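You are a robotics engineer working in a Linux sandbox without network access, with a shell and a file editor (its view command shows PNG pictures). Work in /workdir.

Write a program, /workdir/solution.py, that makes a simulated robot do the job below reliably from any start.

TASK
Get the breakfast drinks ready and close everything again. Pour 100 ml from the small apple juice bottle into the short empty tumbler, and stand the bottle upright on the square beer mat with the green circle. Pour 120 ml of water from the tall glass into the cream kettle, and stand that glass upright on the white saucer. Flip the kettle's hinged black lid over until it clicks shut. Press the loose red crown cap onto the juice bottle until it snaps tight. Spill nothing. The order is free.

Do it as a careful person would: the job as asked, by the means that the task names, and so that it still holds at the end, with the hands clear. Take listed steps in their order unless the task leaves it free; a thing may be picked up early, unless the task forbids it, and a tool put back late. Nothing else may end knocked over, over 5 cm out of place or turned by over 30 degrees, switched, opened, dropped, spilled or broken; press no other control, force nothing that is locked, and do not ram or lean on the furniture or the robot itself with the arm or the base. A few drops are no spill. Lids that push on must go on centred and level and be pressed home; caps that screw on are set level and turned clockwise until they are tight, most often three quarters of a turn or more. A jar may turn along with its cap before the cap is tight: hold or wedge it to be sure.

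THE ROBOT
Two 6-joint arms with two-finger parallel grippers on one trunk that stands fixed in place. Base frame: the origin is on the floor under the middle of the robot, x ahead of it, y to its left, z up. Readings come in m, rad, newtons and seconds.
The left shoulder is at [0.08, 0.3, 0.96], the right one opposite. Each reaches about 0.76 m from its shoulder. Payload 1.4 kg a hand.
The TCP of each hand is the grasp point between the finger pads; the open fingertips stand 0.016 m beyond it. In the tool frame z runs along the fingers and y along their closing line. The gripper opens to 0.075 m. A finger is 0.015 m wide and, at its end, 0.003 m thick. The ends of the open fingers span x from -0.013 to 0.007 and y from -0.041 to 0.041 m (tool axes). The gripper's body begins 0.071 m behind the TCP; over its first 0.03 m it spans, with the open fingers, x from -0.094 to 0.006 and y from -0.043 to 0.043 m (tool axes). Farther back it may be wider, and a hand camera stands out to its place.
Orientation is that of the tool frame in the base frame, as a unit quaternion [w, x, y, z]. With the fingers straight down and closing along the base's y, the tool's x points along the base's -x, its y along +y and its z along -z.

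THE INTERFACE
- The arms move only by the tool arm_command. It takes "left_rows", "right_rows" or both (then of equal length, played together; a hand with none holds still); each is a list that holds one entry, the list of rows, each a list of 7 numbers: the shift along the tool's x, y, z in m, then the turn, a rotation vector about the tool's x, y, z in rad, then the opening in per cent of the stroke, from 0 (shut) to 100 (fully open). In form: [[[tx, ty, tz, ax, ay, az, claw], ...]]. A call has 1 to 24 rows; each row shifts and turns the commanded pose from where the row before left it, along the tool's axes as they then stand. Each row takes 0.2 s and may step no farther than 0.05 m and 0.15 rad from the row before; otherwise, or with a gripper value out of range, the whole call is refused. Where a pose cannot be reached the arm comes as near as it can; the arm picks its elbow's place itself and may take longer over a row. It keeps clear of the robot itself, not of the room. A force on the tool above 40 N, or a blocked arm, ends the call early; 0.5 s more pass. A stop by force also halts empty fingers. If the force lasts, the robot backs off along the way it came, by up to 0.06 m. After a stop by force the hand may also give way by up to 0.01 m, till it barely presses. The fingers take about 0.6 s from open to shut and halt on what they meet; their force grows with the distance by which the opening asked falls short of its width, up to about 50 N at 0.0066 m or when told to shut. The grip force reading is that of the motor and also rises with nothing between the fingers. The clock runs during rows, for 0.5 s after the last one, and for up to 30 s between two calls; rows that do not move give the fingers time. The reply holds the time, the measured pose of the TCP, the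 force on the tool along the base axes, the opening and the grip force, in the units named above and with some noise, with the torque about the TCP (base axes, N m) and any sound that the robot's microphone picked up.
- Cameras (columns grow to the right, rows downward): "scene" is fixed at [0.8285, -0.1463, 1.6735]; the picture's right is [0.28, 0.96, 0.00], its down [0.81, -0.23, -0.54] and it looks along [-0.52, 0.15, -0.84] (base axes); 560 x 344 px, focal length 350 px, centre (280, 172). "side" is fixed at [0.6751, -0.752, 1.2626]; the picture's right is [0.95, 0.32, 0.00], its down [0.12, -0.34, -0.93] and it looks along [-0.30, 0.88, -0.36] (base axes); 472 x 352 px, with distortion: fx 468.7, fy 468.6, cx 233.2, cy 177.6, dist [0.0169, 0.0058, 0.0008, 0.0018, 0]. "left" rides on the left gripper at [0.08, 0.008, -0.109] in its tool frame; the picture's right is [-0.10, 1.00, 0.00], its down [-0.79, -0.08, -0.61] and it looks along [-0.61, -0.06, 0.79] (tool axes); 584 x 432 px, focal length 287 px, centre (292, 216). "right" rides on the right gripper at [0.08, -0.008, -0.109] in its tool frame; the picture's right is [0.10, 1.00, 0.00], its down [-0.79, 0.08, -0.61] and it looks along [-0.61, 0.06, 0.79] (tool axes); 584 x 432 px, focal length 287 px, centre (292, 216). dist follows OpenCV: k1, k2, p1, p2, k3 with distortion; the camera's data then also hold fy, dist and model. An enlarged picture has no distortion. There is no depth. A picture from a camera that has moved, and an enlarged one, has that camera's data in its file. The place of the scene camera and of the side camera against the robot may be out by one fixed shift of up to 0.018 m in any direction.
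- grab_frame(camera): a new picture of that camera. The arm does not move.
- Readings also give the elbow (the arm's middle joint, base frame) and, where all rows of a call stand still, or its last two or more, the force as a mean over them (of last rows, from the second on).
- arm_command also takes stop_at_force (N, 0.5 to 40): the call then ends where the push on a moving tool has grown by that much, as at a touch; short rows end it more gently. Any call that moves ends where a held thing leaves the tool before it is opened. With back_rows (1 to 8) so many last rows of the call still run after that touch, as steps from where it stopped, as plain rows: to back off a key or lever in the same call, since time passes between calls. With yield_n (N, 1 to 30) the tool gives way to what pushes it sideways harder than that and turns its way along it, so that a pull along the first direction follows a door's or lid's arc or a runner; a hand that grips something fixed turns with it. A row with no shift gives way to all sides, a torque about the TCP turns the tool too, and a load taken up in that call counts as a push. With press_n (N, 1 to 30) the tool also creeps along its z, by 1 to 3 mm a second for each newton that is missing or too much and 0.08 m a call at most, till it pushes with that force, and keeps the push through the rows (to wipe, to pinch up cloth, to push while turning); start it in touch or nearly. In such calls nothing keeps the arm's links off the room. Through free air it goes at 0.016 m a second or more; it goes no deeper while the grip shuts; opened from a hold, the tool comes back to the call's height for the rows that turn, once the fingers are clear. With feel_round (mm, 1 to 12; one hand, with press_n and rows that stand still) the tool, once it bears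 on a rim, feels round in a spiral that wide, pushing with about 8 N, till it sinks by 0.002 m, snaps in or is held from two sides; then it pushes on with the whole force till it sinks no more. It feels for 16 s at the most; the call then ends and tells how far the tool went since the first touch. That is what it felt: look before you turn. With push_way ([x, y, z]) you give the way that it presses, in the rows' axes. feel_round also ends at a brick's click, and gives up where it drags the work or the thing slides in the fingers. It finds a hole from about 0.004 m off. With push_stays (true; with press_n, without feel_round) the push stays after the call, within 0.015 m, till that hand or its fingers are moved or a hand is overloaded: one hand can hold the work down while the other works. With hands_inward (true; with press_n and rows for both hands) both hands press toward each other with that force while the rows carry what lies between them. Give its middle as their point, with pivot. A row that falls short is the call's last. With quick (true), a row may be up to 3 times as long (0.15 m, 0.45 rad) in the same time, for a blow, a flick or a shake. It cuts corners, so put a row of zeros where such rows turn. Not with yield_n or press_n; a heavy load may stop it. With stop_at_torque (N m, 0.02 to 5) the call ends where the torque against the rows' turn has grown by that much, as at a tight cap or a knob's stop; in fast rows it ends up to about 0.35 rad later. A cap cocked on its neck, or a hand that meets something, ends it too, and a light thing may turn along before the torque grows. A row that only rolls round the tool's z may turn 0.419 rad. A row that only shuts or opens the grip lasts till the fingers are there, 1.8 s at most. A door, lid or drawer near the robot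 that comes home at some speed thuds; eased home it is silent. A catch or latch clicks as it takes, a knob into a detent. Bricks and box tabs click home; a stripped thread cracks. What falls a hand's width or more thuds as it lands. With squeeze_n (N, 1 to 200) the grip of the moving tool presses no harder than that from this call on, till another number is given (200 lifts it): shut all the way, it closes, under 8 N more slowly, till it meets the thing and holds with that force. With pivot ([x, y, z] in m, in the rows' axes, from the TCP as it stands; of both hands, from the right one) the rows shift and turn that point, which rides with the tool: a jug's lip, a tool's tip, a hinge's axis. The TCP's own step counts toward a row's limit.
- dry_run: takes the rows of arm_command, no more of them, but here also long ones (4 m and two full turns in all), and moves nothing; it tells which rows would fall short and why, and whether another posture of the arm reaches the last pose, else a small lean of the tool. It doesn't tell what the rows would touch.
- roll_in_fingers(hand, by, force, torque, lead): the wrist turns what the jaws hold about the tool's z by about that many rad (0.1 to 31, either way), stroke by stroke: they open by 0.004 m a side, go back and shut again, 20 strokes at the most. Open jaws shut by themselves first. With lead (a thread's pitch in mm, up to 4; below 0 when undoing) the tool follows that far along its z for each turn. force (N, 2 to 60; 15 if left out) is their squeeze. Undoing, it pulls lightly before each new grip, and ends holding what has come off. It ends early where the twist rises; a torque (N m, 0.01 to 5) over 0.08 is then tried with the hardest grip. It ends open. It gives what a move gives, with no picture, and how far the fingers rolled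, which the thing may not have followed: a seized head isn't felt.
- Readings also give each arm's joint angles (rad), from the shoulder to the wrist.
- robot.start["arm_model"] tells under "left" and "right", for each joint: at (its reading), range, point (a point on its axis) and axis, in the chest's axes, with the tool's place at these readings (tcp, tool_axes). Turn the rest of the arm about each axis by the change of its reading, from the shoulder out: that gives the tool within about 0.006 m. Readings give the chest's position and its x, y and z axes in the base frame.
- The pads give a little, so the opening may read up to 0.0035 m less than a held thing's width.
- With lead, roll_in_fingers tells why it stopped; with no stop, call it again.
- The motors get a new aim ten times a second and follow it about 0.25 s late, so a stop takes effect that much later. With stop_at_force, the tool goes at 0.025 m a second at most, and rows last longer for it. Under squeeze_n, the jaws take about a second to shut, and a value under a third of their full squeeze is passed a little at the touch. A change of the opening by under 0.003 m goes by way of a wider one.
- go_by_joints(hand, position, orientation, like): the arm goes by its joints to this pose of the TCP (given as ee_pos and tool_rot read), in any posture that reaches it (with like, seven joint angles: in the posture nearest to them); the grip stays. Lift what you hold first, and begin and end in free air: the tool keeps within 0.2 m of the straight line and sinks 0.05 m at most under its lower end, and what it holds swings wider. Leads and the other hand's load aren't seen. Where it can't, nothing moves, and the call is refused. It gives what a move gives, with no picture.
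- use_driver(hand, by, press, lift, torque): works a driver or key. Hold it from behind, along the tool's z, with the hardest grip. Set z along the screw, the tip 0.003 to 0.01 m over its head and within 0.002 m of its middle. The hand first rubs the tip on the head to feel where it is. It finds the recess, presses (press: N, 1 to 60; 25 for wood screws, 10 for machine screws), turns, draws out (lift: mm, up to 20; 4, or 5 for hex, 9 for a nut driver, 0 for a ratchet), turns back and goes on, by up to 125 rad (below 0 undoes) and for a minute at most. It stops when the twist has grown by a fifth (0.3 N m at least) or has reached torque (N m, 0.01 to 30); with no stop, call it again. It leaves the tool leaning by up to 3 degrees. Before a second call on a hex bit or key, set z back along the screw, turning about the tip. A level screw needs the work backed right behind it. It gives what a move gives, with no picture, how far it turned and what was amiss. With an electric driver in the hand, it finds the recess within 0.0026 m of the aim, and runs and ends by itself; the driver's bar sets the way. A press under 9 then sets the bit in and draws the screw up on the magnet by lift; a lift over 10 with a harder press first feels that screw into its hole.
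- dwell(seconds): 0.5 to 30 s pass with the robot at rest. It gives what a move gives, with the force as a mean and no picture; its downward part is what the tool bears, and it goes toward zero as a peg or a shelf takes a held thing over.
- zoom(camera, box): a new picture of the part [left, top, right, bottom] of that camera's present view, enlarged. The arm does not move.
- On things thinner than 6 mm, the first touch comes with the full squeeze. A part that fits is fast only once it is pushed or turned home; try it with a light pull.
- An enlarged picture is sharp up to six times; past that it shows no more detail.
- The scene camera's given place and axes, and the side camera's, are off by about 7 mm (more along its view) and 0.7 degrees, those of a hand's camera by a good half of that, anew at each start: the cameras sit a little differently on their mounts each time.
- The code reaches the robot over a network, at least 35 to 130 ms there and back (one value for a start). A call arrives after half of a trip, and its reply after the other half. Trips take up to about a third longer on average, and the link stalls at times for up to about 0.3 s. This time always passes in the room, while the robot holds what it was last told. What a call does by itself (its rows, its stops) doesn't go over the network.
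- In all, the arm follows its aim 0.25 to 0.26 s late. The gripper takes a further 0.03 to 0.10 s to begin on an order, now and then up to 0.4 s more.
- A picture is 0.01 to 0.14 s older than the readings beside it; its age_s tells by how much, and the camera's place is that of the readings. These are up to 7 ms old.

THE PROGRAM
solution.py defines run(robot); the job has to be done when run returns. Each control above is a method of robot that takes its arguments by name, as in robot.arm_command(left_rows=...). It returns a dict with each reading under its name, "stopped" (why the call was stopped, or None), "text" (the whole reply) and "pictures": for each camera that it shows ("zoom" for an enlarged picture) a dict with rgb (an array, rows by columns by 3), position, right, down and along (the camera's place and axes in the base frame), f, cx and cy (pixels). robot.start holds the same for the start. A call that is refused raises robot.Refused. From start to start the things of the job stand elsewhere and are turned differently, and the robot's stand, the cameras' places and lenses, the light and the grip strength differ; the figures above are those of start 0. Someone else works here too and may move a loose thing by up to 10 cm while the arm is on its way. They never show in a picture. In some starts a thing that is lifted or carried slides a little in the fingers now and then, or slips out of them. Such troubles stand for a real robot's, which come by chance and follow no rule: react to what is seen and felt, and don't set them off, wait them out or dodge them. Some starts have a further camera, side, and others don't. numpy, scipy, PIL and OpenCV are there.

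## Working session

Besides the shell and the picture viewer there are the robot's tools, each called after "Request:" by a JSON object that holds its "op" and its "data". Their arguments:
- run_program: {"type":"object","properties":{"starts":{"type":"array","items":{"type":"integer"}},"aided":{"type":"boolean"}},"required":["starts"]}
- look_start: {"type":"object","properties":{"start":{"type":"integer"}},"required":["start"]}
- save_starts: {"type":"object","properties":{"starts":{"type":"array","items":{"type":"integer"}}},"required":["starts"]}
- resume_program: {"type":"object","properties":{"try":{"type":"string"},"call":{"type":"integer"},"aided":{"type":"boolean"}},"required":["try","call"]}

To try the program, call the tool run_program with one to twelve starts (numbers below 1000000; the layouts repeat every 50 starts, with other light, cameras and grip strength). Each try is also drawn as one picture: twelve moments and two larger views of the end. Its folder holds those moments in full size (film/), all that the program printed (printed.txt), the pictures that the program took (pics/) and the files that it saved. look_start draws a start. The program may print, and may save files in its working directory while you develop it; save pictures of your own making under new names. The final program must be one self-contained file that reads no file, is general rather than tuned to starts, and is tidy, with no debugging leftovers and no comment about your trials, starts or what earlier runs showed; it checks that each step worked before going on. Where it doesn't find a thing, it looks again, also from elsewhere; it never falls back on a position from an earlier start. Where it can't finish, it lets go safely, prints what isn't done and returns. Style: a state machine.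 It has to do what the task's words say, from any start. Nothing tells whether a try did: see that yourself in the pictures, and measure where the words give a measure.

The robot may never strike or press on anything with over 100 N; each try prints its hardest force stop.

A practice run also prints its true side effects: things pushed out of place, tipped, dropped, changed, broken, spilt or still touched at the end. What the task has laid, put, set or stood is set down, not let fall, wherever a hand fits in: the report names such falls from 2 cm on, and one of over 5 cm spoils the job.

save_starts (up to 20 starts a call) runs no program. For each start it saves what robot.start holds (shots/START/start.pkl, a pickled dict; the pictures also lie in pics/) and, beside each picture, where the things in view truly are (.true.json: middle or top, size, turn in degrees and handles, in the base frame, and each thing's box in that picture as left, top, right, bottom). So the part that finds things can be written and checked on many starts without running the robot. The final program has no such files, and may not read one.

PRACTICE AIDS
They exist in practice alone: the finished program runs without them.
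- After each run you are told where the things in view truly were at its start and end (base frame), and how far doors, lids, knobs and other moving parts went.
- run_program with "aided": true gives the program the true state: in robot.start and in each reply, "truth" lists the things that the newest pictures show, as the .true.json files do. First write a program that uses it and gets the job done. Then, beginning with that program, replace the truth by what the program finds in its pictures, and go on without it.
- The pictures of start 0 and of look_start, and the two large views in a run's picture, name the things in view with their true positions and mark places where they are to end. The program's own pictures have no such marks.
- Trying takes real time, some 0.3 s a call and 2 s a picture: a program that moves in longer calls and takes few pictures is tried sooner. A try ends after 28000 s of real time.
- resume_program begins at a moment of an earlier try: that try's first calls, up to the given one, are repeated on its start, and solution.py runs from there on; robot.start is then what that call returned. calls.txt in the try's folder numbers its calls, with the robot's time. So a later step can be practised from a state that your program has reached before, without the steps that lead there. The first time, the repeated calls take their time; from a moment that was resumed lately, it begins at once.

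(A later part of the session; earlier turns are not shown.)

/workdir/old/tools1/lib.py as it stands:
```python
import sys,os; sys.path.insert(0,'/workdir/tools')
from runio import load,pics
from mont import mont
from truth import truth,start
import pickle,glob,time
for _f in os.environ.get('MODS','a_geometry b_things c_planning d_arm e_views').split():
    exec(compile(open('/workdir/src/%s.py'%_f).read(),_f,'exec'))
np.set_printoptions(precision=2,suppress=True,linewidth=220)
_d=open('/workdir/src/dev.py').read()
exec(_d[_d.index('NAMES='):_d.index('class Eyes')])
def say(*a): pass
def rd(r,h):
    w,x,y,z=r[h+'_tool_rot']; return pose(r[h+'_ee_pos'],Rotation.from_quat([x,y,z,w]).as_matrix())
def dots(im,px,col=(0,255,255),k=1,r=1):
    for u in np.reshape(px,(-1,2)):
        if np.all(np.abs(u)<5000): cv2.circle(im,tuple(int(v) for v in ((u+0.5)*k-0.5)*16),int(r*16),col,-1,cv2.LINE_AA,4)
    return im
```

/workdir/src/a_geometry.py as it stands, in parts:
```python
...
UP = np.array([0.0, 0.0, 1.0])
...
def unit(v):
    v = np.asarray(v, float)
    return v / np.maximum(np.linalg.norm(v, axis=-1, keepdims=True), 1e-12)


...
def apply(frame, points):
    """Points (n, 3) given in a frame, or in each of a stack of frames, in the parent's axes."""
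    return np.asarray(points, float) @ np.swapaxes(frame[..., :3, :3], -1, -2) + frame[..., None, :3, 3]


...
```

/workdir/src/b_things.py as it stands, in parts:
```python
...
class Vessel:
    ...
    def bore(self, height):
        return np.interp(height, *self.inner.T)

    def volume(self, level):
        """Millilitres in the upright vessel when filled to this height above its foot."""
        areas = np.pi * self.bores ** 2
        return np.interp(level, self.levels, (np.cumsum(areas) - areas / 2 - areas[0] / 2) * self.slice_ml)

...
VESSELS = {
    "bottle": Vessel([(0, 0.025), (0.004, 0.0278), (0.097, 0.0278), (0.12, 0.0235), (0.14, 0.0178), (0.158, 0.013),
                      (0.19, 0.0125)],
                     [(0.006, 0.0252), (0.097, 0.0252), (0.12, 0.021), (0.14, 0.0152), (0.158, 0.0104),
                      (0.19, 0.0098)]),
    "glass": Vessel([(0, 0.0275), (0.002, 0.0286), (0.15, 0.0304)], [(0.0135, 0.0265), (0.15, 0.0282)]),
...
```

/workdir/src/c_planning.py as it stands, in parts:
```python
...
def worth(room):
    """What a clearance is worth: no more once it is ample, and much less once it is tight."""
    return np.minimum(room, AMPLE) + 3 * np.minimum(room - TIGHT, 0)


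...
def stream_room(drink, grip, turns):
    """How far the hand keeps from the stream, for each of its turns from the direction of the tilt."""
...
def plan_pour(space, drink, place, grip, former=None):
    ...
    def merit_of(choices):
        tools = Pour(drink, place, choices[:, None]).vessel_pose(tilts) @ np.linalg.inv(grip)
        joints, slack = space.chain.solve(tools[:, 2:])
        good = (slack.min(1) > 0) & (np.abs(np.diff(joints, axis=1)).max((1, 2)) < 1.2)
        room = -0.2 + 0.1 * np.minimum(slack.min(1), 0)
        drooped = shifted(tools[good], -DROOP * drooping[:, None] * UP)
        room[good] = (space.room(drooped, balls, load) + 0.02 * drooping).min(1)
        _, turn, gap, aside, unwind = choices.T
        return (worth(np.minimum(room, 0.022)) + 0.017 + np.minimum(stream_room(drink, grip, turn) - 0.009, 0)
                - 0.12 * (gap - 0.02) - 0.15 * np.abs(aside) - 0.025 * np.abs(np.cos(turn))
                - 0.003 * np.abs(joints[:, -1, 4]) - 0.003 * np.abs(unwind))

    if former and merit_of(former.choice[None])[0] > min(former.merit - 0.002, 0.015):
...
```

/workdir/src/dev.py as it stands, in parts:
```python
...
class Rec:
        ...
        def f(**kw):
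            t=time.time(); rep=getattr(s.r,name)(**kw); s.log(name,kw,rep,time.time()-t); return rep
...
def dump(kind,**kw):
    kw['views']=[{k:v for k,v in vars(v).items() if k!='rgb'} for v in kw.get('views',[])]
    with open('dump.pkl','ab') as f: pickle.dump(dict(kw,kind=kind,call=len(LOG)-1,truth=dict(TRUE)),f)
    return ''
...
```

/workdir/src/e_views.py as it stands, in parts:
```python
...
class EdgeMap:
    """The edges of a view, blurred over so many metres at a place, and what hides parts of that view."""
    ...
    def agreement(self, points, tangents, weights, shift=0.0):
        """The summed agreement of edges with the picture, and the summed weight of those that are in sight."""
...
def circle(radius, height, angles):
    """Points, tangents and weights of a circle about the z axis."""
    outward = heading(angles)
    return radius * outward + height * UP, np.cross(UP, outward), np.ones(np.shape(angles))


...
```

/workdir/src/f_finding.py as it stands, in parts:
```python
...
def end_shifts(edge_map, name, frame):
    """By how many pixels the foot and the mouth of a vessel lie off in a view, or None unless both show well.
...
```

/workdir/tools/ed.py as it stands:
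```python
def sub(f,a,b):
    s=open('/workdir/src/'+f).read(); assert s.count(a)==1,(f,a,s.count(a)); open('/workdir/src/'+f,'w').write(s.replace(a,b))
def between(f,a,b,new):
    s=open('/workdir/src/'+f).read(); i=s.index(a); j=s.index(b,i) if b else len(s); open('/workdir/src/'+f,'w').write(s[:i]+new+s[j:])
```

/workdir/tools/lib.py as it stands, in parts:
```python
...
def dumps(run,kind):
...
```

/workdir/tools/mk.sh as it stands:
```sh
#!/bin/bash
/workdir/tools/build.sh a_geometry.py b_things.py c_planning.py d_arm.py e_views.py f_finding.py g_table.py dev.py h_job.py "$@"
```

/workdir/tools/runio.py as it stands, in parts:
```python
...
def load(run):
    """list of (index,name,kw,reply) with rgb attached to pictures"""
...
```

View /workdir/view/m.png

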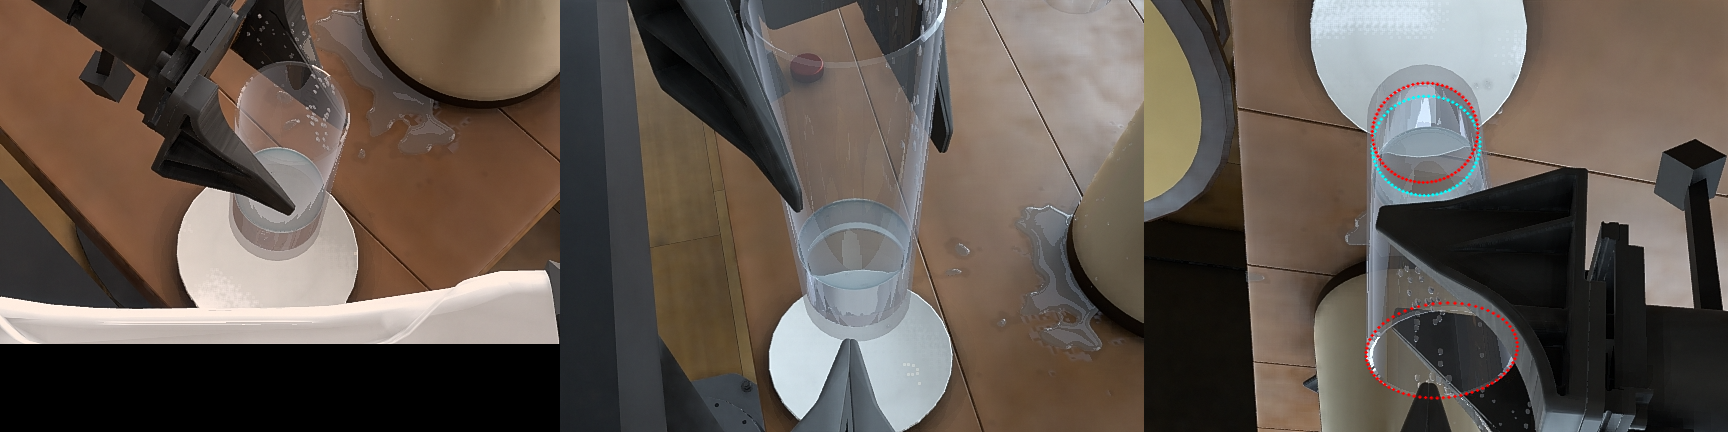

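```bash
cd /workdir; cat /tmp/v.sh; cat src/exp19.py src/exp21.py src/restore.py; cat /tmp/w5.py /tmp/w7.py; cat src/d_arm.py; sed -n '/FINGER_END/,$p' src/a_geometry.py | grep -n -A28 "def hand_balls"
```

```text
#!/bin/bash
# usage: v.sh "constants line" "setup body"
cd /workdir; python3 - "$1" "$2" <<'PY'
import sys,re
s=open('src/exp19.py').read(); s=s[:s.index("SNAP='")]+sys.argv[1]+"\ndef SETUP(J,d): "+sys.argv[2]+"\n"; open('src/exp19.py','w').write(s)
PY
tools/mk.sh restore.py exp19.py


def run(robot):
    robot=Rec(robot); J=restore(robot,SNAP); arm,T,d=J.arm,J.table,J.drink
    d.pulses,d.pulse=0,None; arm.goal,arm.weight=J.pouring_tools([d.start_tilt])[0],d.weight
    P=J.pour; P.place=P.place+AHEAD*heading(P.way)+ASIDE*heading(P.way+np.pi/2)+UP*0.01
    arm.follow(J.pouring_tools([d.start_tilt]),speed=0.03)
    raised=d.ready_tilt-Pour.LOWERING
    def z():
        home=arm.goal; arm.follow([shifted(home,[0,0.2,0.07])]); T.views_round(['scene'],np.array([0.41,-0.19,TABLE_Z]),0.12)
        e=d.poured+d.outflow(d.pulse,d.tilt_error)[-1]; J.measure(1)
        if d.unmeasured: d.poured,d.pulse=e,None
        arm.follow([home])
    SETUP(J,d)
    for k in range(N):
        if k: J.tilt_between(0,raised); J.tip(raised)
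        else: J.tip(d.start_tilt)
        say('pulse',np.degrees(d.pulse).round(1))
        J.tilt_between(raised,0); z()
SNAP='048_start124_78'; AHEAD=0; ASIDE=0.006; N=2
def SETUP(J,d): d.flow=50; d.most_tilt=rad(88)


def _order(self): self.to_do=["survey","glass"]
Job.order_parts=_order
_pp=Job.pour_pulse
def pour_pulse(self):
    n=self.drink.pulses; r=_pp(self)
    if self.drink.pulses>n:
        self.table.robot.zoom(camera=self.arm.hand,box=[300,200,530,430] if self.pour.turn<0 else [54,200,284,430]); say('FINGER')
    return r
Job.pour_pulse=pour_pulse
def set_down(self,place):
    if self.drink.wanting: return _sd(self,place)
    self.table.views_round(['scene'],self.table.place('kettle')+0.05*UP,0.17); say('TABLE'); raise SystemExit
_sd=Job.set_down; Job.set_down=set_down
_run=run
def run(robot):
    try: _run(robot)
    except SystemExit: pass


def restore(robot,name):
    S=pickle.load(open('/workdir/snaps/%s.pkl'%name,'rb')); TRUE.update(S['true'])
    J=Job.__new__(Job); pics=robot.start.setdefault('pictures',{})
    for c,v in S['lenses'].items():
        pics.setdefault(c,dict(rgb=v['rgb'],right=v['given'][:3,0],down=v['given'][:3,1],along=v['given'][:3,2],position=v['given'][:3,3],f=v['focal'],cx=v['centre'][0]+0.5,cy=v['centre'][1]+0.5))
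    J.__init__(robot); T=J.table; T.rig=Rig(*S['rig']); vars(T).update(S['table']); vars(J).update(S['job'])
    for c,v in S['lenses'].items(): vars(T.lenses[c]).update(v)
    for h,a in S['arms'].items(): vars(J.arms[h]).update(a); J.arms[h].chain=T.rig.chains[h]
    for n,d in S['drinks'].items(): vars(J.drinks[n]).update(d)
    J.arm=J.arms[S['arm']]; J.drink=J.drinks.get(S['drink'])
    if S['pour']: J.pour=Pour(J.drink,*S['pour'])
    return J
exec(open('/workdir/tools/lib.py').read())
from PIL import Image
rows=[]
for run in sys.argv[1:]:
    L=load(run); row=[]
    for i,e in enumerate(L[1:-1],1):
        if e[0]=='zoom' and L[i+1][0]=='dwell':
            b=np.array(Image.open(e[2]['pictures']['zoom']['file']).convert('RGB')); row+=[cv2.resize(b[:,(b.shape[1]-b.shape[0])//2:][:,:b.shape[0]],(300,300))]
    row=np.vstack((row+[row[0]*0])[:2]); cv2.putText(row,run,(5,20),0,0.6,(255,255,0),2); rows.append(row)
Image.fromarray(np.hstack(rows)).save('/workdir/view/m.png')
exec(open('/workdir/tools/lib.py').read())
from PIL import Image
import glob,re
ims=[]; W=200
for r in sorted(glob.glob('/workdir/runs/'+sys.argv[1])):
    run=r.split('/')[-1]; L=load(run); T=open(r+'/out.txt').read().split('\n')
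    def pic(l,w):
        b=np.array(Image.open(L[int(l[1:l.index(']')])][2]['pictures']['zoom']['file']).convert('RGB')); return cv2.resize(b[:,(b.shape[1]-b.shape[0])//2:][:,:b.shape[0]],(w,w))
    F=[pic(l,W) for l in T if 'FINGER' in l]; K=[pic(l,W*3//2) for l in T if 'TABLE' in l]
    if not F or not K: print(run,'missing'); continue
    im=np.hstack([np.vstack([cv2.resize(F[-1],(W,W)),np.zeros((W//2,W,3),np.uint8)]),K[0]]); cv2.putText(im,run,(5,W+20),0,0.55,(255,255,0),2)
    plan=[l for l in T if 'pour plan' in l][0]; cv2.putText(im,plan[plan.index('turn')+5:],(2,W+50),0,0.42,(255,255,0),1); ims.append(im)
    print(run[9:],[l.split()[3][0]+l.split()[-1] for l in T if 'plan glass' in l][-1],plan[plan.index('turn')+5:],[l[l.index('true err')+9:] for l in T if '  ready' in l][:2],[l.split()[3] for l in T if 'POURED' in l])
ims+=[ims[0]*0]*(-len(ims)%3)
Image.fromarray(np.vstack([np.hstack(ims[k:k+3]) for k in range(0,len(ims),3)])).save('/workdir/view/m.png')


# ---------------------------------------------------------------------------------------------------------------
# Driving an arm. Its joints are springs with friction, so each command leads the goal by the sag that the load will
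# cause and by the drag of each joint that has to move.
# ---------------------------------------------------------------------------------------------------------------

SAG = 1 / np.array([80.0, 80.0, 80.0, 10.0, 10.0, 10.0])
FLEX = np.array([0.001, 0.001, 0.001, 0.006, 0.012, 0.012])
DRAG = rad([0.17, 0.5, 0.27, 0.2, 0.27, 0.24])
ROW_TIME, ROW_STEP, ROW_TURN, MOST_ROWS = 0.2, 0.048, 0.145, 24
NARROWING = 0.005
PARKED = {"left": rad([48, -27, 110, 70, -4, 7]), "right": rad([-48, -27, 110, 70, 4, -7])}


class Trouble(Exception):
    """A step cannot go on as planned."""


class Arm:
    """One arm with its gripper.

    goal and tool: where the tool should be and where it truly is; aim and reading: the same as the robot has them.
    """

    def __init__(self, robot, hand):
        self.robot, self.hand = robot, hand
        self.chain = self.nominal = Chain(hand)
        self.opening, self.trim, self.drag, self.sense = STROKE, np.zeros(6), DRAG, np.zeros(6)
        self.held = self.grip = self.first_grip = self.first_width = self.way_out = None
        self.weight, self.slipped, self.heard = 0.0, False, ""
        self.take(robot.start)
        self.goal = self.aim = self.reading

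    def take(self, reply):
        w, x, y, z = reply[self.hand + "_tool_rot"]
        self.reading = pose(reply[self.hand + "_ee_pos"], Rotation.from_quat([x, y, z, w]).as_matrix())
        self.motors, self.width = self.nominal.joints(self.reading), reply[self.hand + "_width"]
        self.posture = list(reply[self.hand + "_joint angles"])
        self.heard += " ".join(line for line in reply["text"].splitlines() if "heard" in line)
        if self.held and self.width < self.first_width - NARROWING:
            self.report_slip()

    def hold(self, name, grip):
        self.held, self.grip, self.first_grip, self.first_width, self.slipped = name, grip, grip, self.width, False

    def report_slip(self):
        if not self.slipped:
            self.slipped = True
            raise Trouble(f"the {self.held} slipped in the fingers")

    @property
    def load_point(self):
        return apply(self.grip, [0.065 * UP])[0] if self.held in VESSELS else np.array([0, 0, FINGER_END])

    @property
    def joints(self):
        return self.motors - self.weight * FLEX * self.chain.lever_arms(self.motors, self.load_point)

    @property
    def tool(self):
        return self.chain.tool(self.joints)

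    @property
    def parked(self):
        return np.abs(self.chain.joints(self.goal) - PARKED[self.hand]).max() < 0.01

    @property
    def borne(self):
        """The weight that the hand truly bears, by how far the joints hang under their aim."""
        give = SAG * self.chain.lever_arms(self.joints, self.load_point)
        return (self.nominal.joints(self.aim) - self.drag * self.sense - self.motors) @ give / (give @ give)

    def use(self, chain):
        self.goal, self.chain = chain.tool(self.chain.joints(self.goal)), chain

    def balls(self):
        return hand_balls(max(self.width, self.opening))

    def load(self):
        return balls_in_hand(self.held, self.grip) if self.held in VESSELS else NO_BALLS

    def body(self, load):
        """Balls in the base frame that cover the arm as it stands."""
        return np.column_stack(self.chain.balls(self.joints, np.vstack([hand_balls(self.width), load])))

    def aims_for(self, goals, weights):
        joints = self.chain.joints(goals)
        lead = self.trim + np.reshape(weights, (-1, 1)) * self.chain.lever_arms(joints, self.load_point) * (SAG + FLEX)
        for row, move in zip(lead, np.diff(joints, axis=0, prepend=self.chain.joints(self.goal)[None])):
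            self.sense = np.clip(self.sense + move / 0.0005, -1, 1)
            row += self.drag * self.sense
        self.goal, self.weight = goals[-1], weights[-1]
        return self.nominal.tool(np.clip(joints + lead, JOINT_LOW, JOINT_HIGH))

    def send(self, aims):
        """Rows to these aims. The robot may take the sag under a load for a block; then it is given its aim again."""
        aims, at, blocks = densify(np.concatenate([[self.aim], aims]), ROW_STEP, ROW_TURN), 0, 0
        while at < len(aims) - 1:
            part = aims[at:at + MOST_ROWS + 1]
            steps = np.linalg.inv(part[:-1]) @ part[1:]
            claw = np.full(len(steps), 100 * self.opening / STROKE)
            rows = np.column_stack([steps[:, :3, 3], rotvec(steps[:, :3, :3]), claw])
            reply = self.robot.arm_command(**{self.hand + "_rows": [rows.tolist()]})
            blocked = re.search(r"row (\d+).*blocked", reply["stopped"] or "")
            at += int(blocked[1]) if blocked else len(rows)
            self.aim = aims[at]
            self.take(reply)
            if blocked and self.weight > 0 and blocks < 2:
                blocks += 1
                self.go_to(self.aim)
            elif reply["stopped"]:
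                self.goal, self.aim = self.tool, self.reading
                self.hop(self.goal)
                raise Trouble(reply["stopped"])

    def go_to(self, aim):
        x, y, z, w = Rotation.from_matrix(aim[:3, :3]).as_quat().tolist()
        reply = self.robot.go_by_joints(hand=self.hand, position=aim[:3, 3].tolist(), orientation=[w, x, y, z],
                                        like=self.posture)
        self.aim = aim
        self.take(reply)

    def hop(self, goal, weight=None):
        """A short move that gives the robot its aim outright, where rows only tell how the aim changes."""
        aims = self.aims_for(goal[None], [self.weight if weight is None else weight])
        try:
            self.go_to(aims[0])
        except self.robot.Refused:
            self.send(aims)

    def relax(self):
        """Stays where it is, with no load."""
        self.weight = 0.0
        self.reset_trim()
        self.hop(self.tool)

    def follow(self, path, speed=0.2, spin=0.6, weight=None):
        """Goes smoothly from the present goal through the poses, while the load changes to the given weight."""
        path = np.concatenate([[self.goal], path])
        first, last = self.weight, self.weight if weight is None else weight
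        distance, angle = gap_between(path[:-1], path[1:])
        marks = np.r_[0, np.cumsum(np.maximum(distance / speed, angle / spin) / ROW_TIME + 1e-6)]
        marks *= max(1, abs(last - first) / marks[-1])
        calls = int(np.ceil(marks[-1] / 21))
        length = marks[-1] / calls
        count = int(np.ceil(length)) + (2 if length > 1.5 else 0)
        ease = np.minimum(1, np.minimum(np.arange(1, count + 1), np.arange(count, 0, -1)) / 3)
        for call in range(calls):
            done = length * (call + np.cumsum(ease) / ease.sum())
            at = np.interp(done, marks, np.arange(len(path)))
            index = np.minimum(at.astype(int), len(path) - 2)
            goals = blend(path[index], path[index + 1], at - index)
            self.send(self.aims_for(goals, first + (last - first) * done / marks[-1]))

    def travel(self, path):
        self.reset_trim()
        self.follow(path, *((0.14, 0.5) if self.held in VESSELS else (0.2, 0.68)))

    def swing_to(self, joints):
        self.follow(self.chain.tool(np.linspace(self.chain.joints(self.goal), joints, 20)[1:]), spin=0.68)

    def rebase(self):
        """Takes the present pose as the goal, and learns from the miss how far each joint has to be led."""
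        miss = self.chain.joints(self.goal) - self.joints
        lead = self.trim + self.drag * self.sense + miss
        self.drag = np.clip(self.drag + miss * self.sense / 2, DRAG / 4, DRAG)
        self.trim, self.goal = lead - self.drag * self.sense, self.tool

    def reset_trim(self):
        self.trim, self.drag = np.zeros(6), DRAG

    def settle(self, within=0.002, tries=3):
        goal = self.goal
        for _ in range(tries):
            distance, angle = gap_between(goal, self.tool)
            if distance < within and angle < 0.01:
                break
            self.rebase()
            self.hop(goal)

    def rest(self, seconds=0.5):
        self.take(self.robot.dwell(seconds=seconds))

    def open_to(self, opening):
        self.opening = opening
        self.send([self.aim] * 4)
70:def hand_balls(width=STROKE):
71-    """Balls (x, y, z, radius) in the tool frame that cover the hand; the fingers come first, from their tips on."""
72-    finger = FINGER_BALLS + [0, width / 2, 0, 0]
73-    return np.vstack([np.stack([finger, finger * [1, -1, 1, 1]], 1).reshape(-1, 4), BODY_BALLS])
```

```bash
cd /workdir; cp -r src old/src_057; python3 - <<'E'
exec(open('tools/ed.py').read())
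sub('c_planning.py',"""        _, turn, gap, aside, unwind = choices.T
        return (worth(np.minimum(room, 0.022)) + 0.017 + np.minimum(stream_room(drink, grip, turn) - 0.009, 0)
                - 0.12 * (gap - 0.02) - 0.15 * np.abs(aside) - 0.025 * np.abs(np.cos(turn))
""","""        _, turn, gap, aside, unwind = choices.T
        handward = np.maximum(-aside * np.sin(turn) + 0.15 * leeway, 0)
        return (worth(np.minimum(room, 0.022)) + 0.017 + np.minimum(stream_room(drink, grip, turn) - 0.009, 0)
                - 0.12 * (gap - 0.02) - 0.1 * np.abs(aside) - 0.5 * handward - 0.035 * np.abs(np.cos(turn) - 0.3)
""")
E
tools/mk.sh exp21.py; sed -n 50,75p src/a_geometry.py
```

```text
    angle = np.asarray(angle, float)
    out = np.zeros(angle.shape + (3, 3))
    i, j = (axis + 1) % 3, (axis + 2) % 3
    out[..., axis, axis] = 1
    out[..., i, i] = out[..., j, j] = np.cos(angle)
    out[..., j, i] = np.sin(angle)
    out[..., i, j] = -np.sin(angle)
    return out


def pose(place=(0, 0, 0), axes=np.eye(3)):
    place = np.asarray(place, float)
    out = np.zeros(np.broadcast_shapes(place.shape[:-1], axes.shape[:-2]) + (4, 4))
    out[..., :3, :3], out[..., :3, 3], out[..., 3, 3] = axes, place, 1
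    return out


def shifted(frame, by):
    return pose(frame[..., :3, 3] + by, frame[..., :3, :3])


def apply(frame, points):
    """Points (n, 3) given in a frame, or in each of a stack of frames, in the parent's axes."""
    return np.asarray(points, float) @ np.swapaxes(frame[..., :3, :3], -1, -2) + frame[..., None, :3, 3]
```

Request:
{"op": "run_program", "data": {"starts": [101,124,132,51,74,82], "aided": true}}

```text
start 101: the program ran to its end; ended at 199 s after 136 calls; force stops 0; side effects: cocktail glass is still touched; picture: runs/058_start101/film.png
truly, at the start (base frame, m): apple juice bottle middle [0.444, 0.188, 0.841], turned -75.0 degrees; whisky tumbler middle [0.571, 0.162, 0.79], turned 123.0 degrees; beer mat middle [0.416, 0.303, 0.747], turned -80.0 degrees; highball glass middle [0.545, 0.047, 0.821], turned -138.0 degrees; kettle middle [0.553, -0.143, 0.844], turned 23.0 degrees; left saucer middle [0.281, -0.187, 0.753], turned -2.0 degrees; kettle lid middle [0.573, -0.134, 1.002], turned to 81.8 degrees (shut 0.0, open 82.0); crown cap middle [0.3, 0.11, 0.75], turned 90.0 degrees; kettle switch middle [0.613, -0.222, 0.768], turned to 0.0 degrees (shut 0.0, open 14.0); table menu middle [0.77, 0.19, 0.816], turned -90.0 degrees
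truly, at the end (base frame, m): apple juice bottle middle [0.444, 0.188, 0.841], turned -75.0 degrees; whisky tumbler middle [0.571, 0.162, 0.79], turned 123.0 degrees; beer mat middle [0.416, 0.303, 0.747], turned -80.0 degrees; highball glass middle [0.283, -0.189, 0.884], turned 158.0 degrees; kettle middle [0.553, -0.143, 0.844], turned 23.0 degrees; left saucer middle [0.281, -0.187, 0.753], turned -2.0 degrees; kettle lid middle [0.573, -0.134, 1.002], turned to 81.8 degrees (shut 0.0, open 82.0); crown cap middle [0.3, 0.11, 0.75], turned 90.0 degrees; kettle switch middle [0.613, -0.222, 0.768], turned to 0.0 degrees (shut 0.0, open 14.0)
truly, parts that move: kettle lid turns from 0 (shut) to 82 (open) degrees: 81.8 at the start, 81.8 to 81.8 on the way, 81.8 at the end; kettle switch turns from 0 (shut) to 14 (open) degrees: 0 at the start, 0 to 0 on the way, 0 at the end

start 124: the program ran to its end; ended at 156 s after 109 calls; force stops 0; side effects: cocktail glass is still touched; picture: runs/058_start124/film.png
truly, at the start (base frame, m): apple juice bottle middle [0.513, 0.165, 0.841], turned -83.0 degrees; whisky tumbler middle [0.469, 0.264, 0.79], turned -121.0 degrees; beer mat middle [0.321, 0.31, 0.747], turned 6.0 degrees; highball glass middle [0.389, 0.13, 0.821], turned -178.0 degrees; kettle middle [0.499, -0.134, 0.844], turned 41.0 degrees; left saucer middle [0.287, -0.221, 0.753], turned -87.0 degrees; kettle lid middle [0.515, -0.119, 1.002], turned to 81.8 degrees (shut 0.0, open 82.0); kettle switch middle [0.58, -0.191, 0.768], turned to 0.0 degrees (shut 0.0, open 14.0); crown cap middle [0.3, 0.11, 0.75], turned 90.0 degrees; table menu middle [0.77, 0.19, 0.816], turned -90.0 degrees
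truly, at the end (base frame, m): apple juice bottle middle [0.513, 0.165, 0.841], turned -83.0 degrees; whisky tumbler middle [0.469, 0.264, 0.79], turned -121.0 degrees; beer mat middle [0.321, 0.31, 0.747], turned 6.0 degrees; highball glass middle [0.282, -0.226, 0.885], turned 176.0 degrees; kettle middle [0.499, -0.134, 0.844], turned 41.0 degrees; left saucer middle [0.287, -0.221, 0.753], turned -87.0 degrees; kettle lid middle [0.515, -0.119, 1.002], turned to 81.8 degrees (shut 0.0, open 82.0); kettle switch middle [0.58, -0.191, 0.768], turned to 0.0 degrees (shut 0.0, open 14.0); crown cap middle [0.3, 0.11, 0.75], turned 90.0 degrees
truly, parts that move: kettle lid turns from 0 (shut) to 82 (open) degrees: 81.8 at the start, 81.8 to 81.8 on the way, 81.8 at the end; kettle switch turns from 0 (shut) to 14 (open) degrees: 0 at the start, 0 to 0 on the way, 0 at the end

start 132: the program ran to its end; ended at 157 s after 109 calls; force stops 0; side effects: cocktail glass is still touched; picture: runs/058_start132/film.png
truly, at the start (base frame, m): apple juice bottle middle [0.622, -0.028, 0.841], turned -157.0 degrees; whisky tumbler middle [0.567, 0.254, 0.79], turned 147.0 degrees; beer mat middle [0.379, 0.164, 0.747], turned 97.0 degrees; highball glass middle [0.503, 0.076, 0.821], turned -108.0 degrees; kettle middle [0.593, -0.207, 0.844], turned -78.0 degrees; left saucer middle [0.38, -0.13, 0.753], turned -155.0 degrees; kettle lid middle [0.598, -0.228, 1.002], turned to 81.8 degrees (shut 0.0, open 82.0); kettle switch middle [0.503, -0.25, 0.768], turned to 0.0 degrees (shut 0.0, open 14.0); crown cap middle [0.35, 0.06, 0.75], turned 90.0 degrees
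truly, at the end (base frame, m): apple juice bottle middle [0.622, -0.028, 0.841], turned -157.0 degrees; whisky tumbler middle [0.567, 0.254, 0.79], turned 147.0 degrees; beer mat middle [0.379, 0.164, 0.747], turned 97.0 degrees; highball glass middle [0.377, -0.128, 0.882], turned -88.0 degrees; kettle middle [0.593, -0.207, 0.844], turned -78.0 degrees; left saucer middle [0.38, -0.13, 0.753], turned -155.0 degrees; kettle lid middle [0.598, -0.228, 1.002], turned to 81.8 degrees (shut 0.0, open 82.0); kettle switch middle [0.503, -0.25, 0.768], turned to 0.0 degrees (shut 0.0, open 14.0); crown cap middle [0.35, 0.06, 0.75], turned 90.0 degrees
truly, parts that move: kettle lid turns from 0 (shut) to 82 (open) degrees: 81.8 at the start, 81.8 to 81.8 on the way, 81.8 at the end; kettle switch turns from 0 (shut) to 14 (open) degrees: 0 at the start, 0 to 0 on the way, 0 at the end

start 51: the program ran to its end; ended at 185 s after 122 calls; force stops 0; side effects: cocktail glass is still touched; picture: runs/058_start51/film.png
truly, at the start (base frame, m): apple juice bottle middle [0.444, 0.188, 0.841], turned -75.0 degrees; whisky tumbler middle [0.571, 0.162, 0.79], turned 123.0 degrees; beer mat middle [0.416, 0.303, 0.747], turned -80.0 degrees; highball glass middle [0.545, 0.047, 0.821], turned -138.0 degrees; kettle middle [0.553, -0.143, 0.844], turned 23.0 degrees; left saucer middle [0.281, -0.187, 0.753], turned -2.0 degrees; kettle lid middle [0.573, -0.134, 1.002], turned to 81.8 degrees (shut 0.0, open 82.0); crown cap middle [0.3, 0.11, 0.75], turned 90.0 degrees; kettle switch middle [0.613, -0.222, 0.768], turned to 0.0 degrees (shut 0.0, open 14.0); table menu middle [0.77, 0.19, 0.816], turned -90.0 degrees
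truly, at the end (base frame, m): apple juice bottle middle [0.444, 0.188, 0.841], turned -75.0 degrees; whisky tumbler middle [0.571, 0.162, 0.79], turned 123.0 degrees; beer mat middle [0.416, 0.303, 0.747], turned -80.0 degrees; highball glass middle [0.283, -0.189, 0.888], turned 156.0 degrees; kettle middle [0.553, -0.143, 0.844], turned 23.0 degrees; left saucer middle [0.281, -0.187, 0.753], turned -2.0 degrees; kettle lid middle [0.573, -0.134, 1.002], turned to 81.8 degrees (shut 0.0, open 82.0); crown cap middle [0.3, 0.11, 0.75], turned 90.0 degrees; kettle switch middle [0.613, -0.222, 0.768], turned to 0.0 degrees (shut 0.0, open 14.0)
truly, parts that move: kettle lid turns from 0 (shut) to 82 (open) degrees: 81.8 at the start, 81.8 to 81.8 on the way, 81.8 at the end; kettle switch turns from 0 (shut) to 14 (open) degrees: 0 at the start, 0 to 0 on the way, 0 at the end

start 74: the program ran to its end; ended at 156 s after 107 calls; force stops 0; side effects: cocktail glass is still touched; picture: runs/058_start74/film.png
truly, at the start (base frame, m): apple juice bottle middle [0.513, 0.165, 0.841], turned -83.0 degrees; whisky tumbler middle [0.469, 0.264, 0.79], turned -121.0 degrees; beer mat middle [0.321, 0.31, 0.747], turned 6.0 degrees; highball glass middle [0.389, 0.13, 0.821], turned -178.0 degrees; kettle middle [0.499, -0.134, 0.844], turned 41.0 degrees; left saucer middle [0.287, -0.221, 0.753], turned -87.0 degrees; kettle lid middle [0.515, -0.119, 1.002], turned to 81.8 degrees (shut 0.0, open 82.0); kettle switch middle [0.58, -0.191, 0.768], turned to 0.0 degrees (shut 0.0, open 14.0); crown cap middle [0.3, 0.11, 0.75], turned 90.0 degrees; table menu middle [0.77, 0.19, 0.816], turned -90.0 degrees
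truly, at the end (base frame, m): apple juice bottle middle [0.513, 0.165, 0.841], turned -83.0 degrees; whisky tumbler middle [0.469, 0.264, 0.79], turned -121.0 degrees; beer mat middle [0.321, 0.31, 0.747], turned 6.0 degrees; highball glass middle [0.28, -0.22, 0.884], turned -177.0 degrees; kettle middle [0.499, -0.134, 0.844], turned 41.0 degrees; left saucer middle [0.287, -0.221, 0.753], turned -87.0 degrees; kettle lid middle [0.515, -0.119, 1.002], turned to 81.8 degrees (shut 0.0, open 82.0); kettle switch middle [0.58, -0.191, 0.768], turned to 0.0 degrees (shut 0.0, open 14.0); crown cap middle [0.3, 0.11, 0.75], turned 90.0 degrees
truly, parts that move: kettle lid turns from 0 (shut) to 82 (open) degrees: 81.8 at the start, 81.8 to 81.8 on the way, 81.8 at the end; kettle switch turns from 0 (shut) to 14 (open) degrees: 0 at the start, 0 to 0 on the way, 0 at the end

start 82: the program ran to its end; ended at 157 s after 108 calls; force stops 0; side effects: cocktail glass is still touched; picture: runs/058_start82/film.png
truly, at the start (base frame, m): apple juice bottle middle [0.622, -0.028, 0.841], turned -157.0 degrees; whisky tumbler middle [0.567, 0.254, 0.79], turned 147.0 degrees; beer mat middle [0.379, 0.164, 0.747], turned 97.0 degrees; highball glass middle [0.503, 0.076, 0.821], turned -108.0 degrees; kettle middle [0.593, -0.207, 0.844], turned -78.0 degrees; left saucer middle [0.38, -0.13, 0.753], turned -155.0 degrees; kettle lid middle [0.598, -0.228, 1.002], turned to 81.8 degrees (shut 0.0, open 82.0); kettle switch middle [0.503, -0.25, 0.768], turned to 0.0 degrees (shut 0.0, open 14.0); crown cap middle [0.35, 0.06, 0.75], turned 90.0 degrees
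truly, at the end (base frame, m): apple juice bottle middle [0.622, -0.028, 0.841], turned -157.0 degrees; whisky tumbler middle [0.567, 0.254, 0.79], turned 147.0 degrees; beer mat middle [0.379, 0.164, 0.747], turned 97.0 degrees; highball glass middle [0.379, -0.126, 0.89], turned -88.0 degrees; kettle middle [0.593, -0.207, 0.844], turned -78.0 degrees; left saucer middle [0.38, -0.13, 0.753], turned -155.0 degrees; kettle lid middle [0.598, -0.228, 1.002], turned to 81.8 degrees (shut 0.0, open 82.0); kettle switch middle [0.503, -0.25, 0.768], turned to 0.0 degrees (shut 0.0, open 14.0); crown cap middle [0.35, 0.06, 0.75], turned 90.0 degrees
truly, parts that move: kettle lid turns from 0 (shut) to 82 (open) degrees: 81.8 at the start, 81.8 to 81.8 on the way, 81.8 at the end; kettle switch turns from 0 (shut) to 14 (open) degrees: 0 at the start, 0 to 0 on the way, 0 at the end
```

```bash
cd /workdir; OMP_NUM_THREADS=1 python3 /tmp/w7.py '058_*'
```

```text
101 l10 [ 58. -72.] [57.3, 2.4] ["[1.9, 2.4, 1.8, 'tilt 54.1/54']", "[2.8, 3.1, 2.3, 'tilt 66.0/65']"] ['81.7', '175.3']
124 l10 [ 36. -72.] [128.4, -4.2] ["[9.0, 6.2, 3.3, 'tilt 54.1/54']", "[9.1, 5.8, 3.0, 'tilt 65.9/65']"] ['82.8', '122.4']
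132 r10 [-104.   70.] [69.3, 1.1] ["[-1.6, -3.5, 2.9, 'tilt 54.0/53']", "[-1.8, -6.3, 3.9, 'tilt 64.9/65']"] ['81.6', '120.1']
51 l10 [ 54. -72.] [58.2, 5.9] ["[5.0, 4.1, 1.3, 'tilt 53.9/53']", "[4.2, 3.7, 1.5, 'tilt 65.5/65']"] ['82.2', '118.4']
74 l10 [ 43. -72.] [129.3, -2.9] ["[9.4, 4.0, 2.4, 'tilt 53.9/53']", "[8.8, 5.1, 2.0, 'tilt 65.2/64']"] ['81.1', '117.2']
82 r10 [-109.   72.] [75.6, 2.9] ["[-0.6, 0.4, -0.9, 'tilt 54.2/55']", "[-0.8, -0.4, -0.6, 'tilt 65.9/67']"] ['97.2', '122.3']
```

View /workdir/view/m.png

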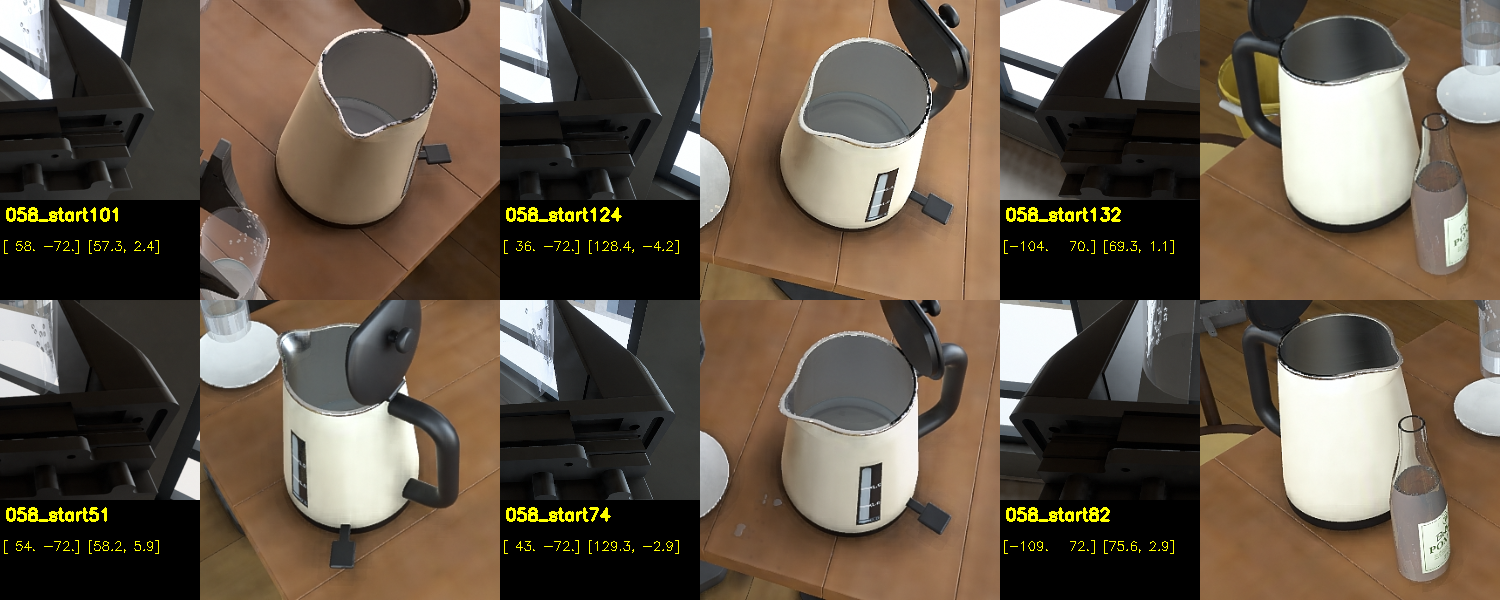

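```bash
cd /workdir; cat > /tmp/l3.py <<'E'
exec(open('/workdir/tools/lib.py').read())
out=[]
for r in sorted(sum([glob.glob('/workdir/runs/'+p) for p in sys.argv[2:]],[])):
    run=r.split('/')[-1]
    for e in dumps(run,'level'):
        name,frame,views,blockers,span=e['name'],e['frame'],e['views'],e['blockers'],e['span']
        vessel=VESSELS[name]
        levels = np.arange(vessel.inner[0, 0] + 0.004, vessel.height - 0.012, 0.00025)
        ring, tangents, weights = circle(1, 0, np.arange(72) * np.pi / 36)
        points = apply(frame, levels[:, None] * UP)[:, None] + vessel.bore(levels)[:, None, None] * ring
        per=[]
        for view in views:
            slant=np.degrees(np.arccos(unit(view.camera[:3, 3] - frame[:3, 3])[2]))
            em=EdgeMap(view, frame[:3, 3], 0.0003, blockers); ends=end_shifts(em,name,frame)
            if ends is None: per.append((view.name,view.index,slant,None)); continue
            shifts = ends[0] + (ends[1] - ends[0]) * levels[:, None, None] / vessel.height
            per.append((view.name,view.index,slant,np.array(em.agreement(points, tangents, weights, shifts)) / len(ring)))
        out.append(dict(run=run,call=e['call'],name=name,span=span,levels=levels,vol=vessel.volume(levels),per=per))
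pickle.dump(out,open(sys.argv[1],'wb'))
E
(OMP_NUM_THREADS=1 python3 /tmp/l3.py /tmp/lv1.pkl '047_*' '057_*' &  OMP_NUM_THREADS=1 python3 /tmp/l3.py /tmp/lv2.pkl '048_*' '058_*'; wait); cat > /tmp/l4.py <<'E'
import pickle,numpy as np
D=pickle.load(open('/tmp/lv1.pkl','rb'))+pickle.load(open('/tmp/lv2.pkl','rb'))
last=None
for d in D:
    m=(d['vol']>d['span'][0])&(d['vol']<d['span'][1]); L,V=d['levels'][m],d['vol'][m]
    use=[p for p in d['per'] if p[3] is not None and p[2]>25]
    if (d['run'],d['name'])!=last: print(); print(d['run'][:3]+d['run'][9:],d['name'][:3],end=': ')
    last=(d['run'],d['name'])
    if not use: print('-%d'%len(d['per']),end=' '); continue
    s,seen=sum(p[3] for p in use)[:,m]; b=s.argmax(); far=np.abs(L-L[b])>0.004
    r=s[far].max()/s[b]; f=(s+0.5*np.maximum(seen[b]-seen,0))[far].max()/s[b]
    ok=seen[b]>0.5 and s[b]>0.45*seen[b] and r<1/1.2
    print('%s%.0f(%d/%d q%.0f r%.0f%s)'%('' if ok else 'x',V[b],len(use),len(d['per']),100*s[b]/seen[b],100*r,' f%.0f'%(100*f) if f>r+0.03 else ''),end=' ')
E
python3 /tmp/l4.py | grep -v " bot:" | cut -c1-260
```

```text
047101 gla: 196(2/2 q80 r32) 
047101 tum: 70(1/1 q79 r55) 99(1/1 q78 r48) 101(3/3 q78 r51) 
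047101 gla: x109(1/1 q79 r91) -1 -2 102(1/3 q75 r68) x84(1/1 q72 r63 f69) -1 80(1/2 q65 r77) 82(2/3 q69 r60) -1 71(1/2 q66 r60) 72(2/3 q63 r53) 
047106 gla: 195(1/2 q70 r21 f26) 
047106 tum: 70(1/1 q82 r55) 102(1/1 q84 r40) 101(3/3 q79 r42) 
047106 gla: 105(1/1 q69 r54) 73(1/1 q66 r72) 75(3/3 q72 r53) 
047109 gla: 195(2/2 q74 r30) 108(1/1 q61 r18 f32) 75(1/1 q61 r39) 73(3/3 q72 r42) 
047109 tum: 76(1/1 q78 r67) 97(1/1 q83 r55) 96(3/3 q83 r49) 
047112 gla: 197(2/2 q78 r44) 
047112 tum: 76(1/1 q72 r62) 101(1/1 q80 r26) 100(3/3 q80 r39) 
047112 gla: 109(1/1 q73 r43) 73(1/1 q60 r64) 75(3/3 q76 r54) 
047114 gla: 196(2/2 q75 r46) 116(1/1 q63 r62) 78(1/1 q58 r60) 78(3/3 q71 r56) 
047114 tum: -1 82(1/1 q74 r63) -1 104(1/1 q75 r38) 104(3/3 q73 r38) 
047115 gla: 195(1/2 q78 r32) 
047115 tum: 65(1/1 q69 r67) 102(1/1 q75 r27) 101(3/3 q77 r44) 
047115 gla: 101(1/1 q72 r44) 76(1/1 q71 r62) 75(3/3 q68 r65) 
047116 gla: 196(2/2 q76 r49) 
047116 tum: 74(1/1 q74 r55) 101(1/1 q79 r34) 98(3/3 q74 r51) 
047116 gla: -1 -1 104(1/2 q71 r78) -1 -1 -2 75(1/3 q73 r64) 76(3/3 q76 r59) 
047117 gla: 198(2/2 q74 r39) 109(1/1 q76 r48) 77(1/1 q70 r55) 77(3/3 q72 r56) 
047117 tum: 77(1/1 q77 r58) 102(1/1 q82 r34) 100(3/3 q78 r48) 
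047119 gla: 195(2/2 q74 r30) 108(1/1 q69 r39) 76(1/1 q64 r66) 74(3/3 q71 r42) 
047119 tum: 64(1/1 q78 r62) 92(1/1 q80 r42) 110(1/1 q78 r45) 109(3/3 q67 r46) 
047120 gla: 196(2/2 q78 r34) 107(1/1 q64 r32) 74(1/1 q75 r41) 73(3/3 q74 r48) 
047120 tum: 74(1/1 q78 r60) 102(1/1 q81 r37) 101(3/3 q76 r40) 
047121 gla: 196(1/2 q74 r36) 107(1/1 q47 r53 f72) 73(1/1 q51 r33 f56) 73(3/3 q73 r43) 
047121 tum: 74(1/1 q74 r49) 99(1/1 q70 r28) 99(3/3 q74 r43) 
047122 gla: 196(2/2 q73 r33) 107(1/1 q55 r64 f70) 75(1/1 q64 r53) 75(3/3 q72 r53) 
047122 tum: 70(1/1 q80 r50) 101(1/1 q79 r22) 101(3/3 q78 r31) 
057101 gla: 196(2/2 q80 r33) x111(1/1 q61 r93) -1 -2 -3 -1 111(1/2 q76 r63) x75(1/1 q64 r77) -1 -2 21(1/3 q52 r72 f107) 
057104 gla: 196(1/2 q79 r22) 104(1/1 q61 r57) 74(1/1 q60 r44) 
057105 gla: 196(2/2 q79 r32) 107(1/1 q71 r31) 76(1/1 q81 r54) 
057108 gla: 196(2/2 q75 r26) 105(1/1 q61 r27 f49) 77(1/1 q59 r48) 
057111 gla: 196(2/2 q77 r42) -1 -1 105(1/2 q71 r49) -1 -1 84(1/2 q66 r79) -1 -1 x71(1/2 q61 r94) 70(2/3 q61 r75) 
057118 gla: 196(2/2 q77 r25) 104(1/1 q73 r11 f18) 69(1/1 q72 r39) 
057119 gla: 195(2/2 q67 r33) 105(1/1 q70 r38) 71(1/1 q66 r66) 
057120 gla: 196(2/2 q77 r38) 107(1/1 q68 r36) 76(1/1 q81 r31) 
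057132 gla: 196(2/2 q76 r25) 97(1/1 q70 r18 f25) 78(1/1 q69 r24) 
048101 gla: 196(2/2 q76 r43) 
048101 tum: 78(1/1 q77 r65) 100(1/1 q79 r48) 100(3/3 q75 r45) 
048101 gla: x121(1/1 q56 r83 f93) -1 111(1/2 q81 r57) x84(1/1 q56 r68 f74) -1 -2 77(1/3 q64 r80) 79(2/3 q72 r47) 
048103 gla: 196(2/2 q81 r37) 
048103 tum: 72(1/1 q80 r52) 103(1/1 q79 r51) 100(3/3 q78 r47) 
048103 gla: 101(1/1 q73 r65) 75(1/1 q65 r53) 78(3/3 q63 r64) 
048105 gla: 196(2/2 q77 r30) 100(1/1 q72 r32 f35) 73(1/1 q83 r58) 72(3/3 q73 r42) 
048105 tum: 69(1/1 q77 r57) 101(1/1 q81 r27) 101(3/3 q79 r35) 
048118 gla: 196(2/2 q82 r26) 104(1/1 q72 r9 f16) 75(1/1 q69 r25) 73(3/3 q75 r39) 
048118 tum: 72(1/1 q81 r52) 101(1/1 q80 r36) 101(3/3 q74 r39) 
048119 gla: 195(2/2 q69 r33) 109(1/1 q63 r23 f27) 77(1/1 q62 r47) 80(3/3 q66 r44) 
048119 tum: 71(1/1 q77 r60) 99(1/1 q81 r34) 99(3/3 q79 r37) 
048123 gla: 196(2/2 q80 r44) x79(1/1 q37 r91 f144) x55(1/1 q35 r3 f142) 103(2/2 q74 r64) x48(1/1 q32 r57 f169) x22(1/1 q73 r81 f95) x78(2/2 q62 r89) x77(3/3 q63 r85) 78(1/1 q76 r82) 77(3/3 q73 r62) 
048123 tum: 69(1/1 q71 r63) 99(1/1 q76 r39) 99(3/3 q80 r41) 
048124 gla: 197(2/2 q79 r35) -1 -1 115(1/2 q63 r53) -1 -1 78(1/2 q62 r60) 79(2/3 q66 r50) 
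048124 tum: 72(1/1 q79 r58) 90(1/1 q81 r36) 98(1/1 q78 r33) 98(3/3 q76 r36) 
048126 gla: 197(1/2 q73 r23) 
048126 tum: 67(1/1 q74 r53) 98(1/1 q68 r25) 97(3/3 q74 r41) 
048126 gla: 114(1/1 q64 r47) 77(1/1 q62 r23) 77(2/3 q70 r54) 
048127 gla: 196(2/2 q76 r30) 105(1/1 q71 r34) 72(1/1 q63 r61) 71(2/3 q59 r71) 
048127 tum: 72(1/1 q74 r70) 99(1/1 q78 r58) 100(3/3 q75 r45) 
048129 gla: 196(2/2 q79 r45) 
048129 tum: -1 79(1/1 q73 r64) -1 100(1/1 q73 r34) 99(3/3 q71 r38) 
048129 gla: 104(1/1 q65 r40) 75(1/1 q67 r41) 76(3/3 q66 r56) 
048131 gla: 195(2/2 q75 r33) 
048131 tum: 77(1/1 q63 r57) 101(1/1 q63 r22) 102(3/3 q74 r42) 
048131 gla: 105(1/1 q68 r42) 72(1/1 q69 r34) 73(3/3 q76 r43) 
048132 gla: 196(2/2 q80 r30) 102(1/1 q70 r18 f22) 76(1/1 q66 r35) 77(3/3 q75 r38) 
048132 tum: -1 -1 74(1/2 q80 r60) -1 -1 98(1/2 q79 r37) 97(2/3 q77 r44) 
058101 gla: 197(2/2 q73 r51) x120(1/1 q65 r92) -1 115(1/2 q80 r52) x76(1/1 q63 r75) -1 -2 22(1/3 q53 r67 f102) 
058124 gla: 196(2/2 q80 r34) 113(1/1 q64 r79) 74(1/1 q60 r72) 
058132 gla: 196(2/2 q76 r24) 114(1/1 q63 r16) 76(1/1 q62 r39) 
05851 gla: 196(2/2 q79 r35) 114(1/1 q67 r26) 78(1/1 q66 r48) 
05874 gla: 196(2/2 q72 r38) 115(1/1 q71 r32) 78(1/1 q66 r41) 
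05882 gla: 196(2/2 q82 r29) 99(1/1 q70 r23 f36) 73(1/1 q68 r25) 
```

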